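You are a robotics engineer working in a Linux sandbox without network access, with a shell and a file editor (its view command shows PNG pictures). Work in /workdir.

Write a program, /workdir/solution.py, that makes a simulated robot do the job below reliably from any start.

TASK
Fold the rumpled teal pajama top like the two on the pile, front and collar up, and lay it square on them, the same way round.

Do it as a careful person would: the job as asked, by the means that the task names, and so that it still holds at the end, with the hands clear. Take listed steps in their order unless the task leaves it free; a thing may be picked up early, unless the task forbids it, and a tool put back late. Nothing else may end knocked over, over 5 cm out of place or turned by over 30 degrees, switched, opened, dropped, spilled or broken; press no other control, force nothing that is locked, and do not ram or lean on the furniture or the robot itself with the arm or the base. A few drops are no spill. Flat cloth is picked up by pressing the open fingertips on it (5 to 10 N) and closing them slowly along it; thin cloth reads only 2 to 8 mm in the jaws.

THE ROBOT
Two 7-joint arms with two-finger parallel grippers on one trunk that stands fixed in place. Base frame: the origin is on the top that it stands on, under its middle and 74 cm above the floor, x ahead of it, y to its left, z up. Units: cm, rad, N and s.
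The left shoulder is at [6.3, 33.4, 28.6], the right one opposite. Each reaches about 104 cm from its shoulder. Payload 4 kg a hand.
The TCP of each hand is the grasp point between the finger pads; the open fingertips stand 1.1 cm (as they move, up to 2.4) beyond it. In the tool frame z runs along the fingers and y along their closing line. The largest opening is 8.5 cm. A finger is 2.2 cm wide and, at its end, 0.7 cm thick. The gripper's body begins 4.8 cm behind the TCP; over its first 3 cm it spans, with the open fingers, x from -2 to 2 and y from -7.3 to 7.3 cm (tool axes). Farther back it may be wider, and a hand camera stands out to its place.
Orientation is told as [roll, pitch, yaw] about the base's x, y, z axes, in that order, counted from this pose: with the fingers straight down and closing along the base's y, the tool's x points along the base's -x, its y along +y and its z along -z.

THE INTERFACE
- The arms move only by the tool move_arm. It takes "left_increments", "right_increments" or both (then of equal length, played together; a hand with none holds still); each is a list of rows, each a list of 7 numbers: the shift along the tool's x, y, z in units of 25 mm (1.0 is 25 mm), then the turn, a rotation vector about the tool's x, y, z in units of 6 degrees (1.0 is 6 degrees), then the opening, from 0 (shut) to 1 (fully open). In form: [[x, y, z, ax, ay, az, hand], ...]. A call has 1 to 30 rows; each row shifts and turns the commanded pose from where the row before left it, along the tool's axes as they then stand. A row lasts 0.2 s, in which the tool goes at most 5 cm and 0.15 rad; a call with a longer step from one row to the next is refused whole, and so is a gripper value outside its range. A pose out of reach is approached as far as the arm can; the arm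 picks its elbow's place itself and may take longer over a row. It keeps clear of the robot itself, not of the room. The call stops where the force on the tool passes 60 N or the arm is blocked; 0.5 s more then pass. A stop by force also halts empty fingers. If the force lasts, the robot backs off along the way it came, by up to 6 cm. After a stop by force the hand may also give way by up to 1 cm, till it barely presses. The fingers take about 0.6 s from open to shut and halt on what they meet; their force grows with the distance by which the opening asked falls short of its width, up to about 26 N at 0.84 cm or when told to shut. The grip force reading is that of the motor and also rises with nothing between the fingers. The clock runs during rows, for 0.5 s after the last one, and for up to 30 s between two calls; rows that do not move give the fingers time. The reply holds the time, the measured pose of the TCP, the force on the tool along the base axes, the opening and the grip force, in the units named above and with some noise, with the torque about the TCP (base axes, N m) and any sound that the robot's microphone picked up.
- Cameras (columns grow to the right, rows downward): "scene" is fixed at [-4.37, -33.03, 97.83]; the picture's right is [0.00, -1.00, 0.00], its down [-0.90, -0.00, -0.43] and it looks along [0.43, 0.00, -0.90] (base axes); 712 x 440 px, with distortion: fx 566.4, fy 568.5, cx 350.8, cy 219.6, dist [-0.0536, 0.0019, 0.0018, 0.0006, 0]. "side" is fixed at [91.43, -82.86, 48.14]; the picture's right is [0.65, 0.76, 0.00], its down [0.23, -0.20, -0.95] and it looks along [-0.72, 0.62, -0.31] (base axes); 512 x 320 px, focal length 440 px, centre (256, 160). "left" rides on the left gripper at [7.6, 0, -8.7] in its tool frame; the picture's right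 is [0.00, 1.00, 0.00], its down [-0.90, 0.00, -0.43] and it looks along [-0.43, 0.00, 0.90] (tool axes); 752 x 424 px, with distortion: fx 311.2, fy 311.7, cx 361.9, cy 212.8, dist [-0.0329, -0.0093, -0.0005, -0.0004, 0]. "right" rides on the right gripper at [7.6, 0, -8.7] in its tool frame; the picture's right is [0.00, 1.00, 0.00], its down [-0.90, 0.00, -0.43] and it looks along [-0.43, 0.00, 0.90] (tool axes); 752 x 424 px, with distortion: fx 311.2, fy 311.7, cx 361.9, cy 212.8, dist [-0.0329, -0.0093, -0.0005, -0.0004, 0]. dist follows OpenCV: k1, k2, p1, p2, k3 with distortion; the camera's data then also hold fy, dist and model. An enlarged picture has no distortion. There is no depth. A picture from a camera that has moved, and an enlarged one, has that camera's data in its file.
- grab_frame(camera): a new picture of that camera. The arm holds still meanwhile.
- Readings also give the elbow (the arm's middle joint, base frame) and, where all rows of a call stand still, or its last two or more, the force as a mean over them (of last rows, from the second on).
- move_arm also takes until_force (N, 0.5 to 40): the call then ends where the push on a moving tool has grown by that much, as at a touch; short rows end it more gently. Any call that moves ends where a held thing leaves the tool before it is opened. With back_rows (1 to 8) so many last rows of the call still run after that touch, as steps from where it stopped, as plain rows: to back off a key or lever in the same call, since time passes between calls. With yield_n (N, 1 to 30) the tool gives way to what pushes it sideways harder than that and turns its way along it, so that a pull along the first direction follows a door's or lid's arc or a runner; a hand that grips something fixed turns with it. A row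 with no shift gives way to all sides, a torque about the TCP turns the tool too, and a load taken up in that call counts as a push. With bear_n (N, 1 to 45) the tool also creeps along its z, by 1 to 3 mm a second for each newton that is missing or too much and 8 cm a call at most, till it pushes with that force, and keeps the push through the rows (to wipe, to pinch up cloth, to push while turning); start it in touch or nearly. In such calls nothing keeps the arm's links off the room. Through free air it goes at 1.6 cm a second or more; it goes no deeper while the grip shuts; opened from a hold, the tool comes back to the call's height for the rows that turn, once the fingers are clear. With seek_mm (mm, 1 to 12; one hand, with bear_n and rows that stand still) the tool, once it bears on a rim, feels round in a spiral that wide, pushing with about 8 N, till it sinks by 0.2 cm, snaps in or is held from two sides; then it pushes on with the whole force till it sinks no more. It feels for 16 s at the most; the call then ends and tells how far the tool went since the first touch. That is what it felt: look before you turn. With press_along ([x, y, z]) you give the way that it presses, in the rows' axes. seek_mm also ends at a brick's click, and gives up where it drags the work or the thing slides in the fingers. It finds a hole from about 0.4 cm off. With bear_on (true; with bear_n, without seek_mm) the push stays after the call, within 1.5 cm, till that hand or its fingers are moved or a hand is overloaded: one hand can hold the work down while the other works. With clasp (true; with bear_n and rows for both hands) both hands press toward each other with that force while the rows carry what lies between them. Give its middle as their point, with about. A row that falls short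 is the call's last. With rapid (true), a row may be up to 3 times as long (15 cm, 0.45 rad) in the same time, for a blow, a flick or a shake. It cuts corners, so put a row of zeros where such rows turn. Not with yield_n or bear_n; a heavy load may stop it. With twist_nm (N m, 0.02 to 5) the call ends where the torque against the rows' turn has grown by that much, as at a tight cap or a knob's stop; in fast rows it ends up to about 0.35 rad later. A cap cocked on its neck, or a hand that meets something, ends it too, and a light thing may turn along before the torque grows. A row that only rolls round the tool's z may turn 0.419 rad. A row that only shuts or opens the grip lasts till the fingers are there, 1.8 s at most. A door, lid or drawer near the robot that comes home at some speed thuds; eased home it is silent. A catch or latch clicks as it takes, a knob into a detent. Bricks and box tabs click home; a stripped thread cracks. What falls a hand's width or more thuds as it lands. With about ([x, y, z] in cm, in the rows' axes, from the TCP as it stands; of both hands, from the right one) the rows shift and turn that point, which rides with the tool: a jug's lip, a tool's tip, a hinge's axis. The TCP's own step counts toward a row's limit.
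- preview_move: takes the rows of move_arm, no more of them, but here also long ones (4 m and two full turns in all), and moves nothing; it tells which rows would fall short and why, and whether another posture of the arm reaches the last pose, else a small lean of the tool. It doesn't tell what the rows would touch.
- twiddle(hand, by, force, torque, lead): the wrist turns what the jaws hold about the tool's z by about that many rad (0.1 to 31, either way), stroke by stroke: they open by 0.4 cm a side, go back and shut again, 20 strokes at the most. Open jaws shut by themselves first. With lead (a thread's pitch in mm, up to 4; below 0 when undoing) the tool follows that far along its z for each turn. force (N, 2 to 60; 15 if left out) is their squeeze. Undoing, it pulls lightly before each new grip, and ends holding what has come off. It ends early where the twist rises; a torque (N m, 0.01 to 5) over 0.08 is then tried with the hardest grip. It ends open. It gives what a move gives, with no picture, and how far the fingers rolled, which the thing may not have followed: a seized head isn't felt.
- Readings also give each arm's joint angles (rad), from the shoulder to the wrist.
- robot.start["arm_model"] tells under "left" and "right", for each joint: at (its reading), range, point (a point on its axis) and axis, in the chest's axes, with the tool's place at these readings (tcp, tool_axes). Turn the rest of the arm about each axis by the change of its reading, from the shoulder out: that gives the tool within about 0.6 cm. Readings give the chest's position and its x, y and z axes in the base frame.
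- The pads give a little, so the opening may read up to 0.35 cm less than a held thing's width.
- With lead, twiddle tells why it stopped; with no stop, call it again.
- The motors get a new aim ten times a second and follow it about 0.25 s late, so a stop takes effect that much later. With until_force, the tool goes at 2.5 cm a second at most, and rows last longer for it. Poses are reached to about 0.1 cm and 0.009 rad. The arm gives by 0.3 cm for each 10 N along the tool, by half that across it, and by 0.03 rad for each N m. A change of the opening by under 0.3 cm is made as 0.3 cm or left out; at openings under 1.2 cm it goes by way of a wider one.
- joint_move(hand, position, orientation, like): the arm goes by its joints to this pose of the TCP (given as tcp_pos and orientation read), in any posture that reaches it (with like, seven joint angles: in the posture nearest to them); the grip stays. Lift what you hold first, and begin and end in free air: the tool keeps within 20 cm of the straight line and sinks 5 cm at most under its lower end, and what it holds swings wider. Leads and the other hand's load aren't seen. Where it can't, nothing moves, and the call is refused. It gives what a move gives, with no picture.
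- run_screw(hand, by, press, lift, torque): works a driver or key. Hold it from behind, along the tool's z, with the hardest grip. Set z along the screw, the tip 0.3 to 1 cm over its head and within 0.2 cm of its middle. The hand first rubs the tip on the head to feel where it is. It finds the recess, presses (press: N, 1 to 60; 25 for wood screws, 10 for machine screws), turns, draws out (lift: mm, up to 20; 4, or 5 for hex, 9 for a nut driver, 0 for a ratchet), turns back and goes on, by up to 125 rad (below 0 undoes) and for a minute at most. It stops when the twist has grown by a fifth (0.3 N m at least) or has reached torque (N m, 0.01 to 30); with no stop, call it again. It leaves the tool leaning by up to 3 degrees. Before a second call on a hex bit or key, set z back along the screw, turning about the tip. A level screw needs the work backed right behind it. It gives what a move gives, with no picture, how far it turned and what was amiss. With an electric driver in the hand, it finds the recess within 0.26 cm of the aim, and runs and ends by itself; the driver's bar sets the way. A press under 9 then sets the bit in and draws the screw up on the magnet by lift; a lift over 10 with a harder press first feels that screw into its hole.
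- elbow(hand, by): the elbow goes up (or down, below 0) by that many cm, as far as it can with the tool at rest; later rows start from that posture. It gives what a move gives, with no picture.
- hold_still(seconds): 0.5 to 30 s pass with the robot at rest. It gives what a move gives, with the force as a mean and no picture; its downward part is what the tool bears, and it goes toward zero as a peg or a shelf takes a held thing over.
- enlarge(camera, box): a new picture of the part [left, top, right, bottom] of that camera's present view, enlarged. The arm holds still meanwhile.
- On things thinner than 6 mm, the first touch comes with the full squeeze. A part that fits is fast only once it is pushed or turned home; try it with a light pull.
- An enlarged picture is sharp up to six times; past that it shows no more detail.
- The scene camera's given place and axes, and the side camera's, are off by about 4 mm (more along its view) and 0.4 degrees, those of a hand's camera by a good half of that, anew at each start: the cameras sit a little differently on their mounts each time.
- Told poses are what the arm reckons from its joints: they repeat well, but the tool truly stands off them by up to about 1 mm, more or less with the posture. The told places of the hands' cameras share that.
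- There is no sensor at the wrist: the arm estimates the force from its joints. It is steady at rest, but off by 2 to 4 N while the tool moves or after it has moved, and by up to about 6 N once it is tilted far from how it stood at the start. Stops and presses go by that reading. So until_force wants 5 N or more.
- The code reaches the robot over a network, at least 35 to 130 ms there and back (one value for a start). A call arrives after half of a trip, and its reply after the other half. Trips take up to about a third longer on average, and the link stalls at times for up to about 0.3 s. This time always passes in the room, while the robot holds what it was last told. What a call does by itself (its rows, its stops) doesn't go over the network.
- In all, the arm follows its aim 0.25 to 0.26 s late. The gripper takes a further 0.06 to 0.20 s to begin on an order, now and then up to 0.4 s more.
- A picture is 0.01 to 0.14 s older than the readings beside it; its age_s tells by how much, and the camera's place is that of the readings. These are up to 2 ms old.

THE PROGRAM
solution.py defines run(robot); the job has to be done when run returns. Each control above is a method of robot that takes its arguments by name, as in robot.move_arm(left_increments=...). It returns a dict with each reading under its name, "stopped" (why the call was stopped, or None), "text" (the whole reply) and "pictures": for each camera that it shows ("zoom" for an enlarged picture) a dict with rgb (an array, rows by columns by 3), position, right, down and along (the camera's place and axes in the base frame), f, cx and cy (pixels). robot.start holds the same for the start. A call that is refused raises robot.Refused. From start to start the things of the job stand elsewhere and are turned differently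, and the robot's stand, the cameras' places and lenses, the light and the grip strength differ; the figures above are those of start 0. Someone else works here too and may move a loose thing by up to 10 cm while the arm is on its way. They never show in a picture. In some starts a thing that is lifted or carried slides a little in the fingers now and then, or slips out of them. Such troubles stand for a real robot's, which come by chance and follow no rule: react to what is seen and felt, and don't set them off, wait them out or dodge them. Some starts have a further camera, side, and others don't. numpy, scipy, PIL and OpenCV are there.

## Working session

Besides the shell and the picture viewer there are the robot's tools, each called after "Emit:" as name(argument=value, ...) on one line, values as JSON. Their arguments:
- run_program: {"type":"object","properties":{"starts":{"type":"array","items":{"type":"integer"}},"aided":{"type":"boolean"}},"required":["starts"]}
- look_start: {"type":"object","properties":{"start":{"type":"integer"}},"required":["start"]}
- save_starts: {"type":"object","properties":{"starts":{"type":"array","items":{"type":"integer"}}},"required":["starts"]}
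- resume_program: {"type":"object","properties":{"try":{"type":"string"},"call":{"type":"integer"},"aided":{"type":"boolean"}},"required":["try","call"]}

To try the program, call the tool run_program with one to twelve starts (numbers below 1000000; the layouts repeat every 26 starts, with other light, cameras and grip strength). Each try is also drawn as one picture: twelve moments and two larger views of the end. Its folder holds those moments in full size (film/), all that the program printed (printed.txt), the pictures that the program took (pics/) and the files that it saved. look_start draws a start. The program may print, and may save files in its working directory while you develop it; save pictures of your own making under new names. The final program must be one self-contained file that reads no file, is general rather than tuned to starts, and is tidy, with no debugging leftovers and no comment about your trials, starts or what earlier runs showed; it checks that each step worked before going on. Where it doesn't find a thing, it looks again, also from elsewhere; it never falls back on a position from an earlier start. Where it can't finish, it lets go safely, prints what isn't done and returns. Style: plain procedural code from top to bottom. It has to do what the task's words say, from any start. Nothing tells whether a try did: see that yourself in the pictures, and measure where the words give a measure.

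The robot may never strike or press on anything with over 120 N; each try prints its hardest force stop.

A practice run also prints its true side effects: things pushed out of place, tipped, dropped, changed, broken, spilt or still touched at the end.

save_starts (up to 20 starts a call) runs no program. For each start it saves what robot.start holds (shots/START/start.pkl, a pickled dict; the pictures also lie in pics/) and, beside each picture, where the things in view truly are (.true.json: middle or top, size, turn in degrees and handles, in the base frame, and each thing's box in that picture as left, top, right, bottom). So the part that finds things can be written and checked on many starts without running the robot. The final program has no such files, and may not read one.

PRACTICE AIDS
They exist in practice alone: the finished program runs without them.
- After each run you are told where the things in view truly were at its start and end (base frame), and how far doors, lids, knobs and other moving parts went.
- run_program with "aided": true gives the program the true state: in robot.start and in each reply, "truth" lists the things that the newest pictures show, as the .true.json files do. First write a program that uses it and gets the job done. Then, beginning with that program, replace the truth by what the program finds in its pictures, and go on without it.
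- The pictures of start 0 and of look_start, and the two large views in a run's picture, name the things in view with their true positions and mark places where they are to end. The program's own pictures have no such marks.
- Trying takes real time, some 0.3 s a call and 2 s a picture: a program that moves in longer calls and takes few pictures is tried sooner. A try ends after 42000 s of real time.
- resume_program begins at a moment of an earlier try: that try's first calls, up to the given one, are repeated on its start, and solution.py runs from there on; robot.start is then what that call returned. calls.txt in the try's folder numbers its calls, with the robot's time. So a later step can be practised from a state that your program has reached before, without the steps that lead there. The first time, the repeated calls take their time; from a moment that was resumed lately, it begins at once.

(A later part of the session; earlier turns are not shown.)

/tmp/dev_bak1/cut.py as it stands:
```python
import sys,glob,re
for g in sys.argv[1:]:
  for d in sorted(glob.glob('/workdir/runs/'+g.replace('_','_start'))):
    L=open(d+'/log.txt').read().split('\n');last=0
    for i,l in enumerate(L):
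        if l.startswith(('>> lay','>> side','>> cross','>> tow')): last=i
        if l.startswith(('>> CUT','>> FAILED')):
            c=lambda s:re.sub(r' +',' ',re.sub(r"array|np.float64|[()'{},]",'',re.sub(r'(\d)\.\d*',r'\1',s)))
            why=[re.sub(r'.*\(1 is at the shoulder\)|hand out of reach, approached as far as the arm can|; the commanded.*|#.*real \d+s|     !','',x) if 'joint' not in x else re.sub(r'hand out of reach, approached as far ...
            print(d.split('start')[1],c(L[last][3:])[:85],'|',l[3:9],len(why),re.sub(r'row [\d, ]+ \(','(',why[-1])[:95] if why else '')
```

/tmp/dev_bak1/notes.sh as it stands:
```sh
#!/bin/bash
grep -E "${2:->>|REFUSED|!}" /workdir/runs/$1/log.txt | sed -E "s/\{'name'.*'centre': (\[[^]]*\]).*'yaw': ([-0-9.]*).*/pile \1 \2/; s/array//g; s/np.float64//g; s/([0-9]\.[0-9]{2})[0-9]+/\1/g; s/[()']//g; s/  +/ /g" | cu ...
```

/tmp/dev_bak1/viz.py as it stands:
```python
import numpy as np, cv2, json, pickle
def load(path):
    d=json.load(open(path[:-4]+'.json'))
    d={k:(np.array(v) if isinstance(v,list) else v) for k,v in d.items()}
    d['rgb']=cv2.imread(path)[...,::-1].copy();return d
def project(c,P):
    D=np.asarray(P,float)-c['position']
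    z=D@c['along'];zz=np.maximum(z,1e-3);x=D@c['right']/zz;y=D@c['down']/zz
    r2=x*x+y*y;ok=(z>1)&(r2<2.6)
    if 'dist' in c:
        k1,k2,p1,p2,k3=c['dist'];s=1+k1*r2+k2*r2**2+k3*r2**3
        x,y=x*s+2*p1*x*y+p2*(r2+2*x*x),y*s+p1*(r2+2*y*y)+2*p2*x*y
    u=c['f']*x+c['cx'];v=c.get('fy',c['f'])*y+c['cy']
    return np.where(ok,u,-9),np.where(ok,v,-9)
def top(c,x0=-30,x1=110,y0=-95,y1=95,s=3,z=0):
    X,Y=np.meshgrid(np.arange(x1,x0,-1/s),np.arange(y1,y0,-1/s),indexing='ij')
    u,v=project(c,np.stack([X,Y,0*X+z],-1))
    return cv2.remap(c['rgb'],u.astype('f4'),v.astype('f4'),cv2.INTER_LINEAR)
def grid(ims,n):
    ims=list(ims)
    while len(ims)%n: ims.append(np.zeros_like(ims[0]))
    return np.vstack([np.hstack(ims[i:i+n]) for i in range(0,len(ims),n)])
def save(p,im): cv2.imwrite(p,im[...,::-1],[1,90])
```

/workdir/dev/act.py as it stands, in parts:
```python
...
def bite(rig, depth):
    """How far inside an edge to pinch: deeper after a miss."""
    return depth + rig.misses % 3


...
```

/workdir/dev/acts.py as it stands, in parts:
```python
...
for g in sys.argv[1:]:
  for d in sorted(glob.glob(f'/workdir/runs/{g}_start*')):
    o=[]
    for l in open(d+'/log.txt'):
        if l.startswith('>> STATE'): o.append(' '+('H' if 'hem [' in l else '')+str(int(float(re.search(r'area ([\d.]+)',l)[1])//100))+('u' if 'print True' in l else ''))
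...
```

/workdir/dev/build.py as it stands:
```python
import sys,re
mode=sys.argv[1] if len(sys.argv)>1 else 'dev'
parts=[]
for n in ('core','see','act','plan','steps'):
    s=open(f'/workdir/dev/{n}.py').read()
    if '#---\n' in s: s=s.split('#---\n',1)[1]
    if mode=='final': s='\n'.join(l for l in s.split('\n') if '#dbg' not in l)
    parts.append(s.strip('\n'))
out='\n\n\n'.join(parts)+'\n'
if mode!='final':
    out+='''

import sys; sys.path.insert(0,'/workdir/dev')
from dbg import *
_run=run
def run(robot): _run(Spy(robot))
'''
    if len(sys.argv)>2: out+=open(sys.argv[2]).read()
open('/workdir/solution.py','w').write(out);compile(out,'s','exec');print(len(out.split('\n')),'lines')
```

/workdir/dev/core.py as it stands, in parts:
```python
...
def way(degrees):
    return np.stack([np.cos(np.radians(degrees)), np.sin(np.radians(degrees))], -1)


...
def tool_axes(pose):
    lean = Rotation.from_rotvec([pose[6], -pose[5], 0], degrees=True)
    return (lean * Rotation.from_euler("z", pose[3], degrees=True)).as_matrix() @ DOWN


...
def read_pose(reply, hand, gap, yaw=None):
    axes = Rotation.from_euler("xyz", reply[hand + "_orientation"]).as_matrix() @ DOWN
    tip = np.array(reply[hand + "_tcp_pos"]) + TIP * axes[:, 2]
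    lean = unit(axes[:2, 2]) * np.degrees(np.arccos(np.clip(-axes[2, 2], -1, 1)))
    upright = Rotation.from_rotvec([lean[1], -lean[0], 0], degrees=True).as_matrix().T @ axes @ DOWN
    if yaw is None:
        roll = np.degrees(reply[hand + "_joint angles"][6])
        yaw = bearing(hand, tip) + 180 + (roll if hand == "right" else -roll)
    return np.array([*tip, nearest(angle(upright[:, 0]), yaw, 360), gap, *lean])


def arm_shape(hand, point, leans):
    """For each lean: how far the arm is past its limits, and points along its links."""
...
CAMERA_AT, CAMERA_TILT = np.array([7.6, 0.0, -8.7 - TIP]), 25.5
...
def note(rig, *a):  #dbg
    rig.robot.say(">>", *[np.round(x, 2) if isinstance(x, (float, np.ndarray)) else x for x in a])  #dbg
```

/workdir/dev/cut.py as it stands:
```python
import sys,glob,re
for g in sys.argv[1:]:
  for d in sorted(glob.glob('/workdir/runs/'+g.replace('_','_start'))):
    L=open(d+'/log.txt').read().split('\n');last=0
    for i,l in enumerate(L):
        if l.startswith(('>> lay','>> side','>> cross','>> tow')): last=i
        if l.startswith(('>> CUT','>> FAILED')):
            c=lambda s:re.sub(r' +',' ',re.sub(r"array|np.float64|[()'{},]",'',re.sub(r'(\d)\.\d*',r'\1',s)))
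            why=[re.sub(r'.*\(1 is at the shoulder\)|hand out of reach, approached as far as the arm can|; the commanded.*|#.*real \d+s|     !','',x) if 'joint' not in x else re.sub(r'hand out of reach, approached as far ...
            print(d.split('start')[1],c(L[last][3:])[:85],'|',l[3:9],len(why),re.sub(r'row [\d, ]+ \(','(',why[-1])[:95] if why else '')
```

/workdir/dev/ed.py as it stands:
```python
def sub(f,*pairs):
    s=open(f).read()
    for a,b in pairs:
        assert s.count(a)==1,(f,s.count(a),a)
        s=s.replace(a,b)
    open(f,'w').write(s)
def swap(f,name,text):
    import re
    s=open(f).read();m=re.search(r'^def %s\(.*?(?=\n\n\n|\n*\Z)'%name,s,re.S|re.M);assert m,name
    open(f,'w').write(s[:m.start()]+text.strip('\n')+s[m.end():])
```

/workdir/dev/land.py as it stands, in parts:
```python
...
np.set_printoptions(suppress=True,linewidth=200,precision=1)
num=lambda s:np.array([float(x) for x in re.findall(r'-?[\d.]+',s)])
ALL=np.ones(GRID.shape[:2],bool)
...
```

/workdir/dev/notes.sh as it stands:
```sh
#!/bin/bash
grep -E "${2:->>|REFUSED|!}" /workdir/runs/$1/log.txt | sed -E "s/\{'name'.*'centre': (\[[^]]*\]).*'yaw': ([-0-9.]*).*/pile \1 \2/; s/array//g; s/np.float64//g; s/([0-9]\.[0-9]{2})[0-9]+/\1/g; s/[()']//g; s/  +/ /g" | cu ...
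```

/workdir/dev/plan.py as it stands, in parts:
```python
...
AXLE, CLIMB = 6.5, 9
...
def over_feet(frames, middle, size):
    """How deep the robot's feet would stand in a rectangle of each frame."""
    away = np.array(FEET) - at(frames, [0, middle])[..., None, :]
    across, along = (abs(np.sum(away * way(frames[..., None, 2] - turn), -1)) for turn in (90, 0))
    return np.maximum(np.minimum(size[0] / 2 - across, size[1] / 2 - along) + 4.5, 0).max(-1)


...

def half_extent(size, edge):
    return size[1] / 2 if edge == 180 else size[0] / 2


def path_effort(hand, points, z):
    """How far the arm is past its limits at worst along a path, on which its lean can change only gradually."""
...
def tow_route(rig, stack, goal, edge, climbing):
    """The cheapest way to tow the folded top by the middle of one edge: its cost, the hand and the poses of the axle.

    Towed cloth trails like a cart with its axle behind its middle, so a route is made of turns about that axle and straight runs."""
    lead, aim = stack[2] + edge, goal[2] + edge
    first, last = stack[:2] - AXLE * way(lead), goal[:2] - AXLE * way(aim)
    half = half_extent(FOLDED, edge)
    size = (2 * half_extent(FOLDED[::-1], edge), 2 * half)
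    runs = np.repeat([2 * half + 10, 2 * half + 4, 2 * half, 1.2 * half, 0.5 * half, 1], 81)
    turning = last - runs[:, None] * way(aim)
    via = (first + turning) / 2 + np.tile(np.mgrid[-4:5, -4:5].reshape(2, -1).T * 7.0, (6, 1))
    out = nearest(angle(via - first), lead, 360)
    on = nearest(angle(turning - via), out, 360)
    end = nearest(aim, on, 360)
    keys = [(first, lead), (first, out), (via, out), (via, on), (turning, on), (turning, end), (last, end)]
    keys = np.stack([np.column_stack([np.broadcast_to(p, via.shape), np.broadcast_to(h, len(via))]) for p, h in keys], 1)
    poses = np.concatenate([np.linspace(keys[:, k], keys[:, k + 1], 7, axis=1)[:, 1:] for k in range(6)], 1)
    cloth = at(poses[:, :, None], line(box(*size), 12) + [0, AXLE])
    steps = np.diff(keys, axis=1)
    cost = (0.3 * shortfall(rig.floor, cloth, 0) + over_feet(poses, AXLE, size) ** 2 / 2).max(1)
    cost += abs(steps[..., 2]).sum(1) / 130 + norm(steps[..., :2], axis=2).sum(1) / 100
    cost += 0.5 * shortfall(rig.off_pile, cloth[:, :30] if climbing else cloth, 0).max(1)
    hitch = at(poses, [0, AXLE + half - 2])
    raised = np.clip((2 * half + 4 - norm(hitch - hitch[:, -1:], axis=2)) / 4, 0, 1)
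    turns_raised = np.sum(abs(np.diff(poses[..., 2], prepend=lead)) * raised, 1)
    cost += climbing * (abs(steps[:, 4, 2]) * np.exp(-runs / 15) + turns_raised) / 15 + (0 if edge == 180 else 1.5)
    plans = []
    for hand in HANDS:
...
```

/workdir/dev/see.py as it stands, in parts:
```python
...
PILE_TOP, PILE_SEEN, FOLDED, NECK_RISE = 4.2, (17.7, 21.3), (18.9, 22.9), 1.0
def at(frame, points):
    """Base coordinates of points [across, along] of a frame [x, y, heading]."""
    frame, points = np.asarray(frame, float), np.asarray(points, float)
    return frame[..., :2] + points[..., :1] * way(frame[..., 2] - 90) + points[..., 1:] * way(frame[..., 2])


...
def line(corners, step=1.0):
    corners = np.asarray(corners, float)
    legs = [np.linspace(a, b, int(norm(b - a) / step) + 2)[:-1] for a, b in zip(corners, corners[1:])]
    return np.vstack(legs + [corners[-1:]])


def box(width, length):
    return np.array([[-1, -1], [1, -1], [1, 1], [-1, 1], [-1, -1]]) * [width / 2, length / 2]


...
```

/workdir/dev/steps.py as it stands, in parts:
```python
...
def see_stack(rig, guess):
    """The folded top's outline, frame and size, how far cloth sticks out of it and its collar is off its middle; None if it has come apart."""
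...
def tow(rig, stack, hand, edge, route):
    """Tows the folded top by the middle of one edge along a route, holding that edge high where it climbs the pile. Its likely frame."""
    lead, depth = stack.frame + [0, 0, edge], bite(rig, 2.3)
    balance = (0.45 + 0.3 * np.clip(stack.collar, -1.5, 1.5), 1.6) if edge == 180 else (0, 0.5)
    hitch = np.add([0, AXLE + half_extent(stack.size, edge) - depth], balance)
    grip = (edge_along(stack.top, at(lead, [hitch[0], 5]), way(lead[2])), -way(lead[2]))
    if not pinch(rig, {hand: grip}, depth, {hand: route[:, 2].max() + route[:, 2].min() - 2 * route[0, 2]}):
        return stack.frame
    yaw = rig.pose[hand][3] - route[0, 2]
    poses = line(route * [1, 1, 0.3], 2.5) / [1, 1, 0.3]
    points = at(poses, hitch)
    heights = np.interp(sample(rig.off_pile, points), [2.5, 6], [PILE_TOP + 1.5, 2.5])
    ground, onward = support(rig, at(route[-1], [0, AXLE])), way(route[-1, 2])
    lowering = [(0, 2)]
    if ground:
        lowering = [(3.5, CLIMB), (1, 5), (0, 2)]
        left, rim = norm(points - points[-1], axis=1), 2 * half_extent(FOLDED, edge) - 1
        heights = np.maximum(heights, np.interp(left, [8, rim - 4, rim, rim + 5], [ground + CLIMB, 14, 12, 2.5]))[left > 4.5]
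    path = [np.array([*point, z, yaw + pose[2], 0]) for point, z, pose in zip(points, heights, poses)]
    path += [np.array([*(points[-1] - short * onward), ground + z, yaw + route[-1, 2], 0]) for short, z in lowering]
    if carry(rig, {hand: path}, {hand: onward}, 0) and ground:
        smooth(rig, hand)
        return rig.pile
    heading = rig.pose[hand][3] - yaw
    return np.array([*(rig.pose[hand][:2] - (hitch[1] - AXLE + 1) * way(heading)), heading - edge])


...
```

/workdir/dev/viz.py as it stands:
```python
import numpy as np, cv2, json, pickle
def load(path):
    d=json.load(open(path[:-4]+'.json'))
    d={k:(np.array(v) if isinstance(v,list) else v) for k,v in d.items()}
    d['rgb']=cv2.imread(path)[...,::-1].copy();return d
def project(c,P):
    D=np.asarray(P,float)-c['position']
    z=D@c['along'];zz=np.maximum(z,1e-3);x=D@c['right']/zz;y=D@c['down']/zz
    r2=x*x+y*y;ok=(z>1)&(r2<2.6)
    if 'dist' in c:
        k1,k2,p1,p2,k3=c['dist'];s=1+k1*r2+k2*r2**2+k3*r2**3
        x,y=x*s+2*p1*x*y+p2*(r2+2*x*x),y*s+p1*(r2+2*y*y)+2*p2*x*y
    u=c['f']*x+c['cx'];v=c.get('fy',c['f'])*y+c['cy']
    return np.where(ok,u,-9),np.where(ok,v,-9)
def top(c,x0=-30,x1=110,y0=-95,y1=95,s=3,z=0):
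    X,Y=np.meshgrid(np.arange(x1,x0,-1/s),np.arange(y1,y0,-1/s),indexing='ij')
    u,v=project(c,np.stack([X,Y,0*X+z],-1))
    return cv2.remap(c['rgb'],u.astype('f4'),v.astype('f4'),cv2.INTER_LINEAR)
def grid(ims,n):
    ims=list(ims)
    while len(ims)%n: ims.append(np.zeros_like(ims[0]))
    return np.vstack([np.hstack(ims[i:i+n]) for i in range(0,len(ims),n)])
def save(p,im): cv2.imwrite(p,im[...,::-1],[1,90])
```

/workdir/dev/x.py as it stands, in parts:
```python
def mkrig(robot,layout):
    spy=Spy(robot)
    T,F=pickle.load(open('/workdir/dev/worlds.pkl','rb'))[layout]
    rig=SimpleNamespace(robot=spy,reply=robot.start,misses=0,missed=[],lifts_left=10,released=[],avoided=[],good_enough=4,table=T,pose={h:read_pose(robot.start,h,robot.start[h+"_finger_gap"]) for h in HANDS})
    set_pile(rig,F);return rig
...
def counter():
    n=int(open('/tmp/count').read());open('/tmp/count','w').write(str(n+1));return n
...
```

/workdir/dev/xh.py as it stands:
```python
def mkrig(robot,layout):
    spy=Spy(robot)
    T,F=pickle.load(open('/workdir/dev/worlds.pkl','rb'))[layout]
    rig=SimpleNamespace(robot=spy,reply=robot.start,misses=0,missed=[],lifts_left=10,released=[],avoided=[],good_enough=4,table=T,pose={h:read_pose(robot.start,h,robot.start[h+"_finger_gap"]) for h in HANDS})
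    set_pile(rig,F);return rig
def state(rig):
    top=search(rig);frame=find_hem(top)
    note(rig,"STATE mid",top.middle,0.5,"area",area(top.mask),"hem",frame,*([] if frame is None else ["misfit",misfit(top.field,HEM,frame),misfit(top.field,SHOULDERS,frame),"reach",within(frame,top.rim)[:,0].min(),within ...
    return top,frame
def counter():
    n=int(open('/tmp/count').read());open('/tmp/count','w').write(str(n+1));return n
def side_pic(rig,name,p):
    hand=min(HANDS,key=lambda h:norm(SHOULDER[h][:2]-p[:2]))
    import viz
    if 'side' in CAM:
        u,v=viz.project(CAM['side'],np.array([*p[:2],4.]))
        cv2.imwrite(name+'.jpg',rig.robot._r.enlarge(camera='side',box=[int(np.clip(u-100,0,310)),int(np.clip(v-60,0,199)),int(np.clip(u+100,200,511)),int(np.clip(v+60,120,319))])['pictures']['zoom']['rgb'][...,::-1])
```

View /tmp/a.jpg

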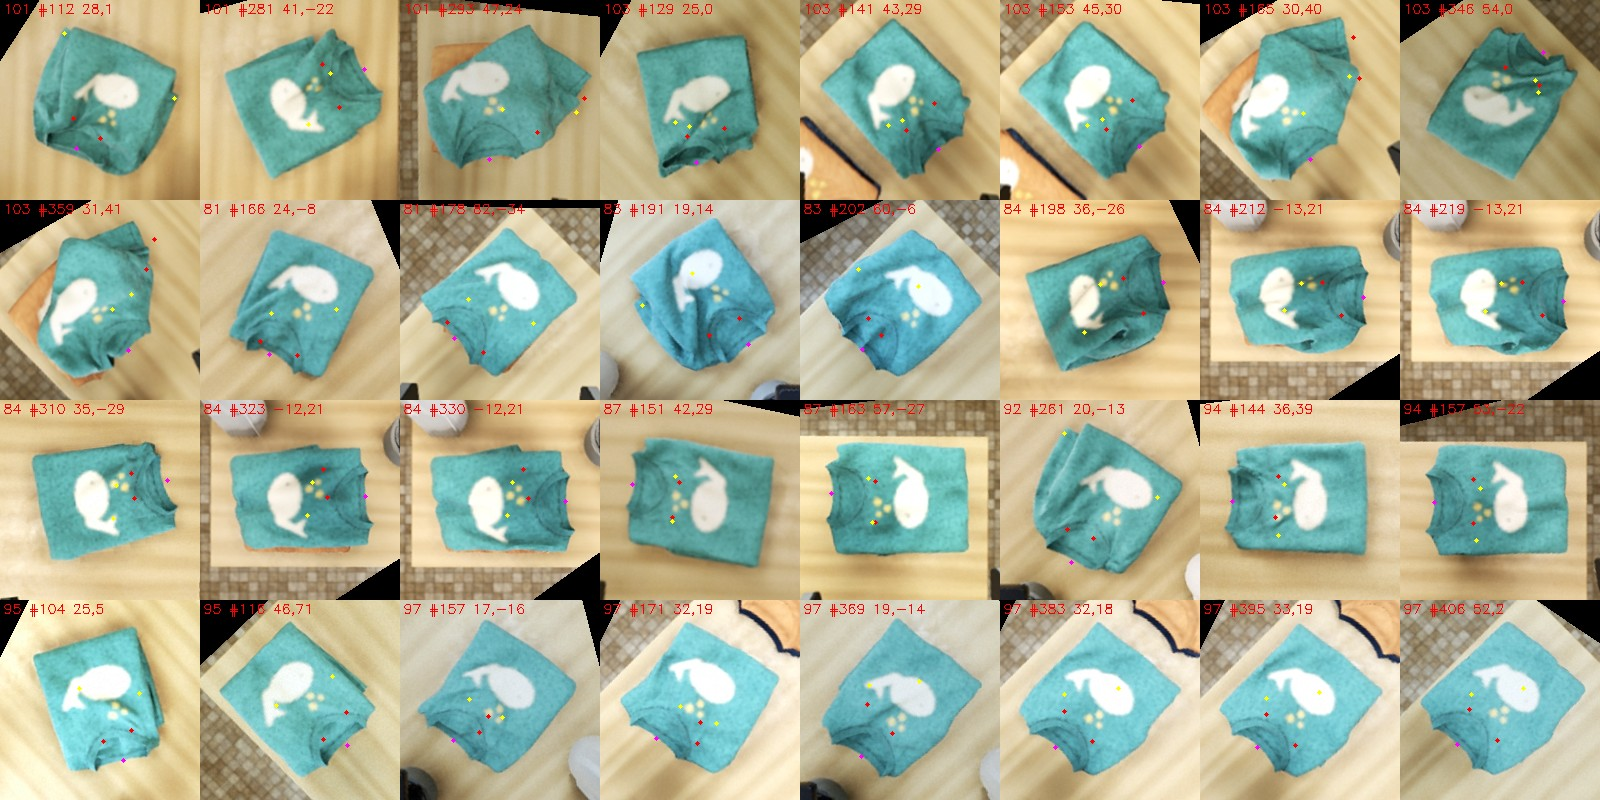

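```bash
cd /workdir/dev; ./notes.sh 053_start103 ">> (tow|STACK|error)" | head -12; ./notes.sh 053_start97 ">> (tow|STACK|error|pile)"; cat > /tmp/e.py <<'EOF'
from ed import *
swap('plan.py','half_extent','''
def half_extent(size, edge):
    """How far the folded top's outline is from its middle, in the direction `edge` from that of the collar."""
    return 0.5 / np.max(abs(way(edge))[::-1] / size)
''')
sub('plan.py',('''    size = (2 * half_extent(FOLDED[::-1], edge), 2 * half)
''',''),
('''    cloth = at(poses[:, :, None], line(box(*size), 12) + [0, AXLE])
''','''    frames = np.dstack([at(poses, [0, AXLE]), poses[..., 2] - edge])
    cloth = at(frames[:, :, None], line(box(*FOLDED), 12))
'''),("over_feet(poses, AXLE, size)","over_feet(frames, 0, FOLDED)"))
sub('steps.py',("stack.frame + [0, 0, edge], bite(rig, 2.3)","stack.frame + [0, 0, edge], bite(rig, 2.3 if edge == 180 else DEEP)"))
EOF
PYTHONPATH=. python3 /tmp/e.py
cat xh.py > x.py; cat >> x.py <<'EOF'
def run(robot):
    global DEEP
    n=counter();rig=mkrig(robot,25);DEEP,edge=((4.5,-90),(3.5,-140),(3.5,-125),(3.5,-90))[n]
    stack=see_stack(rig,np.array([45,30,226.]))
    c,hand,route=tow_route(rig,stack.frame,rig.pile,edge,True);note(rig,'tow',c,hand,edge,route.ravel())
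    see_stack(rig,tow(rig,stack,hand,edge,route))
EOF
echo 0 > /tmp/count; python3 build.py dev x.py
```

```text
>> STACK mid [24.91 0.28] 1.2 [ 24.38 -0.04 190.56] [18.78 21.9 ] out 0.44 on pile [-29.15 34.42] -35.65 collar 2.5
>> error 42.44 pile [27.3, 45.3, 3.1] 136.0
>> tow 3.22 left 180 [ 17.99 -1.23 370.56 17.99 -1.23 410.59 28.24 11.24 410.59 28.24 11.24 410.59 38.49 23.72 410.59 38.49 23.72 406.21 39.19 24.44 406.21]
>> STACK mid [43.4 29.16] 1.2 [ 43.07 28.73 222.57] [18.08 23.37] out 0.35 on pile [-22.77 0.75] -3.65 collar 1.5
>> error 23.94 pile [27.3, 45.3, 3.1] 136.0
>> tow 4.32 left 180 [ 38.28 24.33 402.57 38.28 24.33 289.9 38.38 24.05 289.9 38.38 24.05 289.9 38.49 23.76 289.9 38.49 23.76 406.21 39.18 24.49 406.21]
>> STACK mid [45.19 30.46] 1.2 [ 44.86 30.1 225.73] [18.19 23.34] out 0.7 on pile [-23.09 -1.64] -0.15 collar 1.0
>> error 23.48 pile [27.3, 45.3, 3.1] 136.0
>> tow 4.25 left -90 [ 49.51 25.56 135.73 49.51 25.56 219.03 48.88 25.05 219.03 48.88 25.05 219.03 48.24 24.53 219.03 48.24 24.53 135.88 31.8 40.48 135.88]
>> STACK mid [30.29 40.35] 5.4 [ 70.64 30.98 -83.05] [-17.06 -14.75] out 61.1 on pile [-40.99 -20.22] 51.07 collar -3.0
>> STACK mid [53.66 -0.22] 1.2 [ 54.17 -0.49 328.37] [17.91 23.45] out 0.44 on pile [-50.65 15.36] 100.71 collar 1.75
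>> error 73.28 pile [27.3, 45.3, 3.1] 136.0
>> pile [49.67 3.67] [ 52.22 1.42 135.96] pile [52.4, 1.0, 3.1] 46.0
>> pile [52.22 1.42] [ 52.28 1.35 136.32] pile [52.4, 1.0, 3.1] 46.0
>> STACK mid [ 17.38 -15.64] 1.2 [ 16.9 -15.27 142.83] [19.51 22.23] out 0.64 on pile [-36.46 14.11] 6.51 collar 2.75
>> error 37.96 pile [52.4, 1.0, 3.1] 46.0
>> tow 3.21 right -90 [ 12.97 -20.45 52.83 12.97 -20.45 67.23 20.31 -2.97 67.23 20.31 -2.97 67.23 27.64 14.51 67.23 27.64 14.51 46.32 28.34 15.23 46.32]
>> pile [52.28 1.35] [ 52.25 1.36 136.3 ] pile [52.4, 1.0, 3.1] 46.0
>> STACK mid [32.34 18.76] 1.2 [ 31.98 18.79 148.13] [20.02 21.84] out 2.25 on pile [-1.41 26.69] 11.83 collar 2.5
>> pile [52.25 1.36] [ 52.26 1.34 136.26] pile [52.4, 1.0, 3.1] 46.0
>> STACK mid [ 18.89 -13.69] 1.2 [ 18.34 -13.37 142. ] [19.07 24.21] out 0.56 on pile [-34.08 14.33] 5.74 collar -0.25
>> error 35.33 pile [52.4, 1.0, 3.1] 46.0
>> tow 3.2 right -90 [ 14.34 -18.49 52. 14.34 -18.49 68.06 20.99 -1.98 68.06 20.99 -1.98 68.06 27.64 14.52 68.06 27.64 14.52 46.26 28.33 15.25 46.26]
>> pile [52.26 1.34] [ 52.24 1.36 136.59] pile [52.4, 1.0, 3.1] 46.0
>> STACK mid [31.76 18.34] 1.2 [ 31.45 18.63 138.78] [19.5 22.99] out 0.96 on pile [-1.75 26.98] 2.19 collar 0.5
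>> error 27.39 pile [52.4, 1.0, 3.1] 46.0
>> tow 2.76 left -90 [27.16 13.74 48.78 27.16 13.74 59.26 27.36 14.07 59.26 27.36 14.07 59.26 27.55 14.4 59.26 27.55 14.4 46.59 28.24 15.12 46.59]
>> pile [52.24 1.36] [ 52.23 1.34 136.28] pile [52.4, 1.0, 3.1] 46.0
>> STACK mid [32.52 18.96] 1.2 [ 32.26 19.26 138.22] [19.63 22.85] out 0.77 on pile [-0.85 26.82] 1.94 collar 0.5
>> error 27.18 pile [52.4, 1.0, 3.1] 46.0
>> tow 2.89 left 180 [ 27.41 23.59 318.22 27.41 23.59 331.59 29.2 22.63 331.59 29.2 22.63 331.59 30.98 21.66 331.59 30.98 21.66 316.28 47.54 5.83 316.28]
>> STACK mid [52.05 1.55] 5.4 [ 51.85 1.86 135.62] [19.65 23.58] out 1.06 on pile [0.11 0.63] -0.66 collar 0.25
>> error 1.09 pile [52.4, 1.0, 3.1] 46.0
1298 lines
```

Emit:
resume_program(try="053_start103", call=153, aided=true)

```text
start 103: the program ran to its end; ended at 520 s after 14 calls; force stops 0; side effects: none; picture: runs/054_start103/film.png
truly, at the start (base frame, cm): teal pajama top middle [44.4, 25.9, 2.2], its own corners (two of the hem, then the upper outer ends) [[45.2, 31.4, 0.3], [44.7, 25.2, 0.2], [37.5, 26.5, 0.1], [56.5, 23.3, 0.2]], the middle of its top edge [44.9, 20.1, 0.2], 22% lying open; folded pajama top middle [27.3, 45.3, 3.1], turned 136.0 degrees; folded pajama top middle [26.9, 44.7, 1.0], turned 134.0 degrees
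truly, at the end (base frame, cm): teal pajama top middle [29.1, 45.1, 5.2], its own corners (two of the hem, then the upper outer ends) [[28.1, 37.0, 5.0], [21.1, 44.0, 4.9], [21.6, 48.4, 5.3], [25.0, 42.8, 4.7]], the middle of its top edge [19.3, 39.4, 4.3], 30% lying open; folded pajama top middle [27.3, 45.3, 3.1], turned 136.0 degrees; folded pajama top middle [26.9, 44.7, 1.0], turned 134.0 degrees
```

Emit:
resume_program(try="053_start103", call=153, aided=true)

```text
start 103: the program ran to its end; ended at 550 s after 17 calls; force stops 0; side effects: none; picture: runs/055_start103/film.png
truly, at the start (base frame, cm): teal pajama top middle [44.4, 25.9, 2.2], its own corners (two of the hem, then the upper outer ends) [[45.2, 31.4, 0.3], [44.7, 25.2, 0.2], [37.5, 26.5, 0.1], [56.5, 23.3, 0.2]], the middle of its top edge [44.9, 20.1, 0.2], 22% lying open; folded pajama top middle [27.3, 45.3, 3.1], turned 136.0 degrees; folded pajama top middle [26.9, 44.7, 1.0], turned 134.0 degrees
truly, at the end (base frame, cm): teal pajama top middle [29.8, 47.7, 5.1], its own corners (two of the hem, then the upper outer ends) [[31.0, 39.5, 5.1], [23.9, 42.3, 5.0], [22.6, 46.7, 5.1], [26.0, 43.4, 5.5]], the middle of its top edge [23.8, 37.7, 4.3], 29% lying open; folded pajama top middle [27.3, 45.3, 3.1], turned 136.0 degrees; folded pajama top middle [26.9, 44.7, 1.0], turned 134.0 degrees
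```

```bash
cd /workdir/dev; python3 land.py 054 055; ./notes.sh 055_start103 ">> tow"; python3 seq.py 4 400 34 054_103 055_103
```

```text
054_start103 l -90 size [18.  21.9] whale [ 1.3 10.7] neck [3.1 9. ] hem [-3.8  3.1  5.9  2. ] grip [ 4.8 -0.1] 0.73 lean [0. 0.] -> [19.7 21.2] [-1.33  0.25] -1.32 out 1.14
055_start103 l -140 size [18.  21.9] whale [ 1.  10.7] neck [3.1 9. ] hem [-3.8  3.1  5.9  2. ] grip [ 6.1 -7.5] 1.19 lean [0. 0.] -> [18.8 22. ] [-0.43 -1.91] 13.17 out 1.29
>> tow 6.44 left -140 [ 45.55 23.85 86.61 45.55 23.85 -83.42 49.03 -6.33 -83.42 49.03 -6.33 -205.74 24.52 5.49 -205.74 24.52 5.49 -274. 26.85 38.82 -274. ]
```

View /tmp/a.jpg

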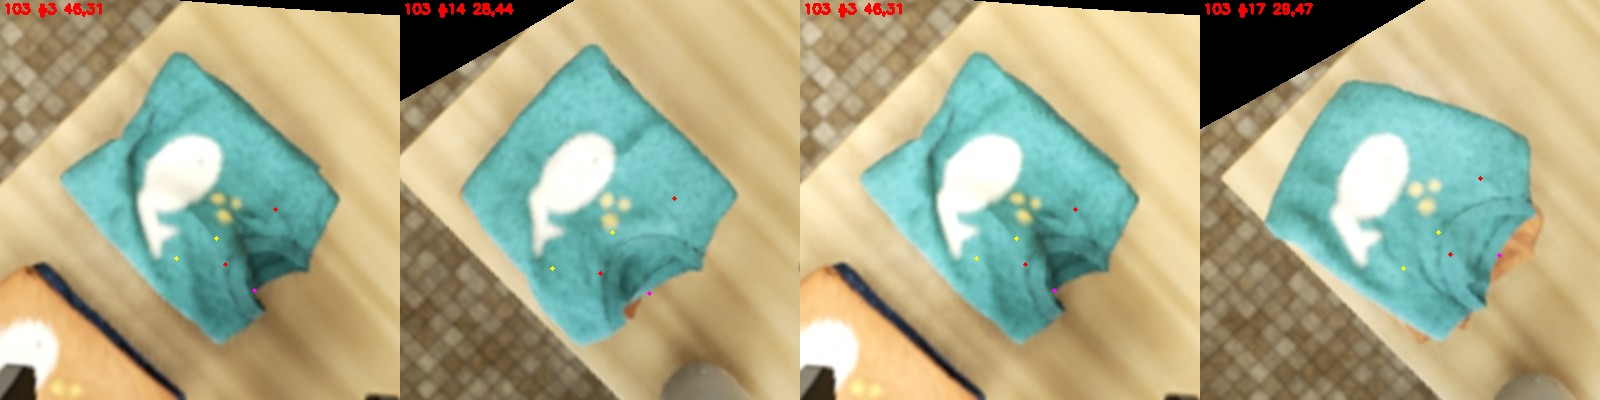

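```bash
cd /workdir/dev; python3 cut.py '053_*' | cut -c1-260; python3 seq.py 8 200 27 '053_*:FOLDED'
```

```text
102 lay left: [20 4 ] right: [ 37 -32] [ 3 -4 -11 45 ] [-21 21] 41 turn [-31 -25] | CUT SH 1  right : (row 2: the arm would meet the robot's body; short by 1.0 cm and 0.035 rad)
102 lay left: [16 -2] right: [ 39 -35] [ 3 -5 -11 45 ] [-21 21] 41 turn [-55 -57 ] | CUT SH 1  right : (row 3: the arm would meet the robot's body; short by 1.2 cm and 0.052 rad)
102 lay left: [19 7] right: [ 37 -31] [ 3 -4 -11 45 ] [-22 22] 41 turn [-24 -29] | CUT SH 1  right : (row 2: the arm would meet the robot's body; short by 1.9 cm and 0.087 rad)
102 lay left: [24 5] right: [ 37 -32] [ 3 -4 -13 45 ] [-20 20] 41 turn [-40 -38] | CUT SH 1  right : (row 2: the arm would meet the robot's body; short by 0.9 cm and 0.087 rad)
102 lay left: [20 5] right: [ 36 -31] [ 3 -4 -11 45 ] [-21 21] 41 turn [-58 -31] | CUT SH 1  right : (row 3: the arm would meet the robot's body; short by 0.4 cm and 0.017 rad)
103 cross 0 | FAILED 0 
80 lay right: [18 16] [ 9 19 -64 57 ] [0] 53 turn [-0] | CUT SH 1  right : (row 15: the arm would meet the robot's body; short by 0.6 cm and 0.0 rad)
80 lay left: [ 9 -0] [ 10 -15 64 57 ] [0] 53 turn [-22] | FAILED 1  left : (row 4: the arm would meet the robot's body; short by 2.4 cm and 0.0 rad)
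80 lay left: [10 6] right: [ -6 -15] [ 5 -4 -38 42 ] [13 -13] 43 turn [179 179] | CUT SH 2  right : (row 1: joint 1 at its end ; short by 3.5 cm and 0.087 rad)
80 lay left: [10 8] right: [ -9 -10] [ 6 -3 -34 42 ] [-13 13] 43 turn [9 9] | FAILED 0 
80 lay left: [10 8] right: [ -9 -10] [ 6 -3 -34 42 ] [-13 13] 43 turn [9 9] | FAILED 0 
81 cross 4 | FAILED 1 REFUSED joint_move it found no way there; nothing moved
84 lay right: [27 22] [ 16 2 -65 57 ] [0] 53 turn [76] | CUT SH 2  stopped in (right hand): the held thing left the tool
84 lay right: [ 24 -33 ] left: [ 50 -25] [ 36 -27 105 42 ] [13 -13] 43 turn [178 178] | FAILED 1  right : (row 4: the arm would meet the robot's body; short by 1.1 cm and 0.0 rad)
87 lay left: [ 21 -30 ] [16 -3 70 57 ] [0] 53 turn [48] | FAILED 2  left : (row 4: the arm would meet the other arm; short by 1.9 cm and 0.0 rad)
87 cross 0 | FAILED 0 
92 lay left: [11 8] right: [ -3 -14] [ 7 -5 -40 42 ] [13 -13] 43 turn [174 174] | CUT SH 2  right : (row 1: joint 1 at its end ; short by 4.0 cm and 0.087 rad)
94 lay left: [ 16 -22] [ 52 68 -114 57 ] [0] 53 turn [12] | FAILED 2  left : (row 4: the arm would meet the other arm; short by 1.6 cm and 0.0 rad)
97 lay left: [ 30 -24] [ 9 -18 64 57 ] [0] 53 turn [0] | CUT SH 1  left : (row 18: the arm would meet the robot's body; short by 0.6 cm and 0.0 rad)
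97 lay left: [ 18 -13] [ 9 -18 64 57 ] [0] 53 turn [-43] | CUT SH 1  left : (row 16: the arm would meet the robot's body; short by 0.5 cm and 0.0 rad)
97 cross 8 | FAILED 1 REFUSED joint_move it found no way there; nothing moved
97 lay left: [ 33 -27] [ 9 -18 64 57 ] [0] 53 turn [42] | CUT SH 7  stops so far: 1, the hardest at 78 N
97 lay left: [ 10 -19 ] [ 9 -18 64 57 ] [0] 53 turn [-34] | CUT SH 7  stops so far: 1, the hardest at 78 N
97 cross 8 | CUT SH 5  stops so far: 1, the hardest at 78 N
```

View /tmp/a.jpg

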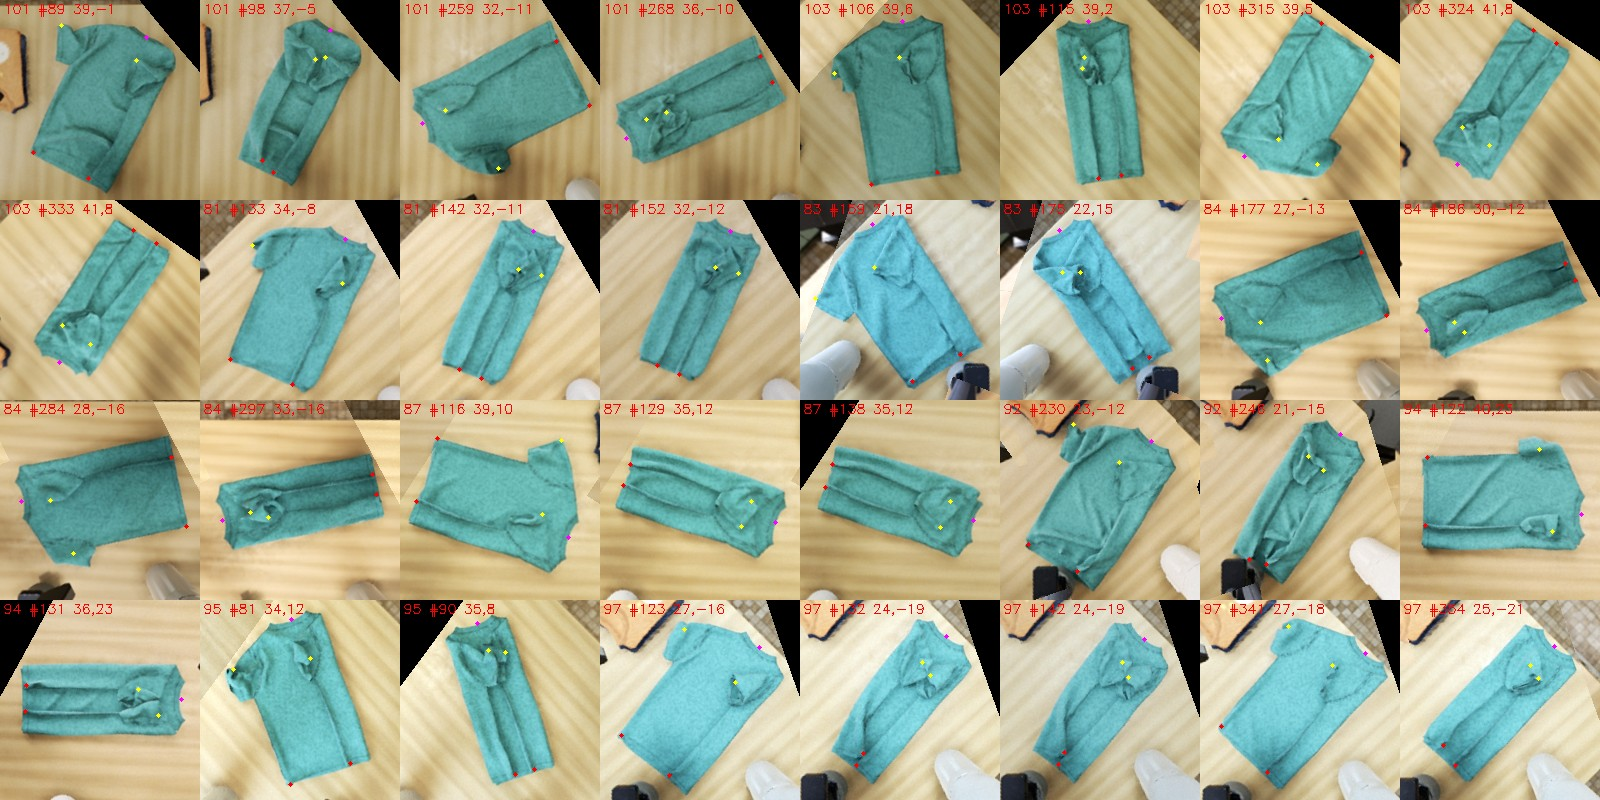

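```bash
cd /workdir/dev; cat > meet.py <<'EOF'
import sys,glob,re
from core import *
np.set_printoptions(suppress=True,linewidth=200,precision=0)
num=lambda s:np.array([float(x) for x in re.findall(r'-?[\d.]+',s)])
for g in sys.argv[1:]:
  for d in sorted(glob.glob(f'/workdir/runs/{g}_start*')):
    last={}
    for l in open(d+'/log.txt'):
        m=re.match(r'#(\d+)',l)
        if m: n=m[1];stop='stopped' in l
        m=re.match(r'\s+([lr]) (\[.*?\]) \[(.*?)\] F (\[.*?\]) gap ([-\d.]+) ([\d.]+) q (.*)',l)
        if m: h={'l':'left','r':'right'}[m[1]];last[h]=(read_pose({h+'_orientation':np.radians(num(m[3])),h+'_tcp_pos':num(m[2]),h+'_joint angles':num(m[7])},h,0),m[7])
        m=re.match(r'\s+! (left|right) hand: .*\((row.*)\)',l)
        if m:
            h=m[1];p,q=last[h];e,L=arm_shape(h,p,p[None,5:]);cam=p[:3]+tool_axes(p)@CAMERA_AT
            print(d.split('start')[1],n,'STOP'*stop,h[0],p[[0,1,2,3,5,6]],re.sub(' +',' ',q),'elb',L[0,2],'wr',L[0,5],'cam',cam,'ex %.1f'%e[0],m[2].replace("the arm would meet the",'').replace('short by','')[:50])
EOF
python3 meet.py 053 | sed 's/\. / /g; s/\.\]/]/g; s/  */ /g'
```

```text
(no output)
```

```bash
cd /workdir/dev; grep -m2 -B4 -A1 "would meet" /workdir/runs/053_start102/log.txt | cut -c1-260; sed -i "s/r'\\\\s+! (left|right) hand: .\*/r'\\\\s+! (left|right) .*/" meet.py; grep "left|right" meet.py;  python3 meet.py 053 | sed 's/\. / /g; s/\.\]/]/g; s/  */ /g'
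```

```text
     r [14.27, -28.22, 15.96] [14. 17. 81.] F [2.5, 0.4, 1.8] gap 0.4 28.8 q [-0.1  0.1 -0.7  2.4  0.1  1.  -2.5]
#80 move_arm t=224.1 (+1.2, 26 rows) real 26s 
     l [18.62, 14.88, 12.58] [-0.  0. 78.] F [0.0, 0.0, 0.8] gap 0.32 28.7 q [ 0.4  0.2 -0.6  2.4  0.2  0.6  0.6]
     r [11.54, -27.24, 12.84] [20. 26. 83.] F [3.2, 2.2, -0.9] gap 0.4 28.6 q [ 0.3  0.4 -0.6  2.4  0.2  0.9 -2.8]
     ! right hand out of reach, approached as far as the arm can: row 2 (row 2: the arm would meet the robot's body; short by 1.0 cm and 0.035 rad)
>> CUT SHORT [True, True]
--
     r [16.06, -28.98, 17.87] [12. 10. 80.] F [1.0, -0.1, 1.4] gap 0.4 9.8 q [-0.4 -0.1 -0.7  2.4  0.   1.  -2.2]
#106 move_arm t=316.8 (+1.5, 29 rows) real 42s 
     l [18.48, 13.81, 12.57] [-0.  0. 78.] F [1.4, -0.1, 0.9] gap 0.36 4.9 q [ 0.5  0.2 -0.6  2.4  0.2  0.6  0.5]
     r [11.74, -27.49, 13.05] [19. 26. 83.] F [1.2, 0.1, 1.4] gap 0.4 9.3 q [ 0.2  0.4 -0.7  2.4  0.2  0.9 -2.9]
     ! right hand out of reach, approached as far as the arm can: row 3 (row 3: the arm would meet the robot's body; short by 1.2 cm and 0.052 rad)
>> CUT SHORT [True, True]
        m=re.match(r'\s+! (left|right) .*\((row.*)\)',l)
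102 80 r [ 11 -28 11 78 -24 -22] [ 0.3 0.4 -0.6 2.4 0.2 0.9 -2.8] elb [ 16 -23 68] wr [ 24 -16 39] cam [ 14 -31 24] ex 0.3 row 2: robot's body; 1.0 cm and 0.035 rad
102 106 r [ 11 -28 11 79 -23 -22] [ 0.2 0.4 -0.7 2.4 0.2 0.9 -2.9] elb [ 15 -24 69] wr [ 23 -16 39] cam [ 14 -31 24] ex 0.4 row 3: robot's body; 1.2 cm and 0.052 rad
102 164 r [ 11 -29 12 78 -31 -17] [ 0.1 0.4 -0.5 2.4 0.1 1 -2.6] elb [ 18 -25 68] wr [ 28 -19 39] cam [ 16 -33 23] ex 0.0 row 2: robot's body; 1.9 cm and 0.087 rad
102 223 r [ 9 -27 9 92 -23 -27] [ 0.5 0.5 -0.6 2.4 0.2 0.9 -2.8] elb [ 17 -19 67] wr [ 21 -13 36] cam [ 14 -29 21] ex 0.2 row 2: robot's body; 0.9 cm and 0.087 rad
102 279 l [ 0 -21 44 83 -2 -20] [ 1.5 0.3 -0.2 1.1 0.1 1.4 -0 ] elb [ 5 21 69] wr [ 1 -9 75] cam [ -0 -24 57] ex 0.0 row 3: other arm; 0.9 cm and 0.0 rad
102 283 l [ 1 -21 43 84 -2 -23] [ 1.6 0.2 -0.1 1.2 0 1.3 0 ] elb [ 5 23 69] wr [ 2 -8 73] cam [ 1 -24 56] ex 0.0 row 4: other arm; 2.8 cm and 0.0 rad
102 298 l [ 0 -21 43 84 -2 -23] [ 1.4 0.3 -0.5 1.2 0.2 1.3 -0.1] elb [ 5 23 69] wr [ 2 -8 73] cam [ 0 -24 56] ex 0.0 row 4: other arm; 2.6 cm and 0.0 rad
102 302 l [ 1 -20 44 84 -2 -20] [ 1.6 0.3 -0.1 1.1 0 1.4 0 ] elb [ 5 22 69] wr [ 2 -9 75] cam [ 1 -24 56] ex 0.0 row 3: other arm; 0.9 cm and 0.0 rad
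102 319 r [ 10 -28 11 78 -25 -24] [ 0.3 0.4 -0.6 2.4 0.2 0.9 -2.9] elb [ 17 -22 68] wr [ 24 -15 38] cam [ 14 -30 23] ex 0.0 row 3: robot's body; 0.4 cm and 0.017 rad
80 43 r [ 10 19 1 296 0 0] [ 1.5 0.8 -0 1.6 0 0.7 0.5] elb [ 8 -3 58] wr [10 19 35] cam [ 6 25 12] ex 0.0 row 15: robot's body; 0.6 cm and 0.0 rad
80 45 r [ 10 18 6 296 0 0] [ 1.5 0.7 -0.1 1.6 0 0.8 0.5] elb [ 8 -5 60] wr [10 18 39] cam [ 6 25 17] ex 0.0 row 3: other arm; 1.4 cm and 0.0 rad
80 87 l [ 9 -1 5 87 2 33] [1.6 0.8 0.1 1.6 0 1.3 0.1] elb [ 7 2 56] wr [ 8 -19 33] cam [ 9 -13 10] ex 0.0 row 4: robot's body; 2.4 cm and 0.0 rad
80 214 r [ 25 -2 13 394 0 10] [ 3.1 -0.7 1.7 2.2 0.9 0.9 1.8] elb [ 12 -24 69] wr [24 -8 46] cam [18 -8 23] ex 0.0 row 25: joint 1 at its end (1 is at the shoulder);
80 215 r [ 25 -2 13 393 0 11] [ 3.1 -0.7 1.6 2.2 0.9 0.9 1.8] elb [ 12 -24 69] wr [25 -8 45] cam [18 -8 23] ex 0.0 row 1: joint 1 at its end (1 is at the shoulder); 
80 216 r [ 25 -2 13 393 0 11] [ 3.1 -0.8 1.7 2.2 1 0.9 1.8] elb [ 13 -24 69] wr [25 -8 45] cam [18 -8 23] ex 0.0 row 1: joint 1 at its end (1 is at the shoulder); 
84 159 r [ 8 -3 3 217 -29 -22] [ 1.1 0.8 -0.1 1.8 -0.2 1.1 -0.4] elb [18 -5 58] wr [24 8 30] cam [18 4 8] ex 0.0 row 4: robot's body; 1.1 cm and 0.0 rad
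84 208 r [ -2 -8 29 285 -0 -3] [ 1.7 -0.1 -0.1 1.9 -0 1.4 -0 ] elb [ 7 -35 71] wr [-2 -6 63] cam [-4 -0 40] ex 1.7 row 2: robot's body; 0.9 cm and 0.0 rad
84 319 r [ -2 -8 29 285 -0 -3] [ 1.8 -0.1 -0.1 1.9 -0 1.4 -0 ] elb [ 7 -35 71] wr [-2 -6 63] cam [-4 -0 40] ex 1.7 row 2: robot's body; 0.9 cm and 0.0 rad
87 32 l [ 21 -29 12 21 0 0] [ 1.3 0.9 0 0.9 -0 1.3 1.4] elb [14 0 54] wr [ 21 -29 45] cam [ 14 -32 23] ex 0.0 row 4: other arm; 1.9 cm and 0.0 rad
92 141 r [ 27 -3 13 390 -3 5] [ 3.1 -0.8 1.7 2.1 0.9 1.1 1.9] elb [ 14 -23 69] wr [28 -6 46] cam [21 -8 24] ex 0.0 row 21: joint 1 at its end (1 is at the shoulder);
92 142 r [ 27 -3 13 390 -3 5] [ 3.1 -0.9 1.6 2.1 0.9 1.1 1.8] elb [ 14 -23 69] wr [28 -6 46] cam [21 -8 24] ex 0.0 row 1: joint 1 at its end (1 is at the shoulder); 
94 32 l [ 16 -21 12 53 0 0] [ 1.3 0.7 -0.2 1.4 0.1 1.1 0.7] elb [11 6 60] wr [ 16 -21 45] cam [ 12 -27 23] ex 0.0 row 4: other arm; 1.6 cm and 0.0 rad
97 34 l [ 9 -18 1 64 0 0] [ 1.4 0.8 -0.2 1.6 0.2 0.7 0.3] elb [ 8 3 58] wr [ 9 -18 34] cam [ 6 -25 12] ex 0.0 row 18: robot's body; 0.6 cm and 0.0 rad
97 35 l [ 9 -19 4 64 0 0] [ 1.4 0.8 -0.2 1.6 0.2 0.8 0.3] elb [ 8 4 59] wr [ 9 -19 38] cam [ 6 -25 16] ex 0.0 row 3: other arm; 0.7 cm and 0.0 rad
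97 48 l [ 9 -19 1 65 0 0] [ 1.4 0.8 -0.1 1.6 0.1 0.7 0.4] elb [ 8 3 58] wr [ 9 -19 34] cam [ 6 -26 12] ex 0.0 row 16: robot's body; 0.5 cm and 0.0 rad
97 49 l [ 9 -19 4 65 0 0] [ 1.4 0.8 -0.1 1.6 0.1 0.8 0.4] elb [ 8 4 59] wr [ 9 -19 37] cam [ 6 -26 15] ex 0.0 row 3: other arm; 0.8 cm and 0.0 rad
97 179 r [ 12 19 11 295 0 0] [ 1.5 0.7 0.1 1.5 -0.1 1 0.7] elb [ 9 -7 62] wr [12 19 44] cam [ 9 26 22] ex 0.0 row 26: other arm; 1.3 cm and 0.0 rad
97 224 l [ 9 -18 1 65 0 0] [ 1.5 0.8 -0.1 1.6 0.1 0.7 0.5] elb [ 8 3 58] wr [ 9 -18 34] cam [ 6 -25 12] ex 0.0 row 20: robot's body; 0.7 cm and 0.0 rad
97 225 l [ 9 -18 5 65 0 0] [ 1.5 0.8 -0.1 1.6 0.1 0.8 0.5] elb [ 8 4 59] wr [ 9 -18 38] cam [ 6 -25 16] ex 0.0 row 3: other arm; 0.4 cm and 0.0 rad
97 238 l [ 9 -19 1 65 0 0] [ 1.4 0.8 -0.1 1.6 0.1 0.7 0.4] elb [ 8 3 58] wr [ 9 -19 34] cam [ 6 -25 12] ex 0.0 row 18: robot's body; 0.6 cm and 0.0 rad
97 239 l [ 9 -19 4 65 0 0] [ 1.4 0.8 -0.1 1.6 0.1 0.8 0.4] elb [ 8 4 59] wr [ 9 -19 38] cam [ 6 -25 15] ex 0.0 row 3: other arm; 0.7 cm and 0.0 rad
```

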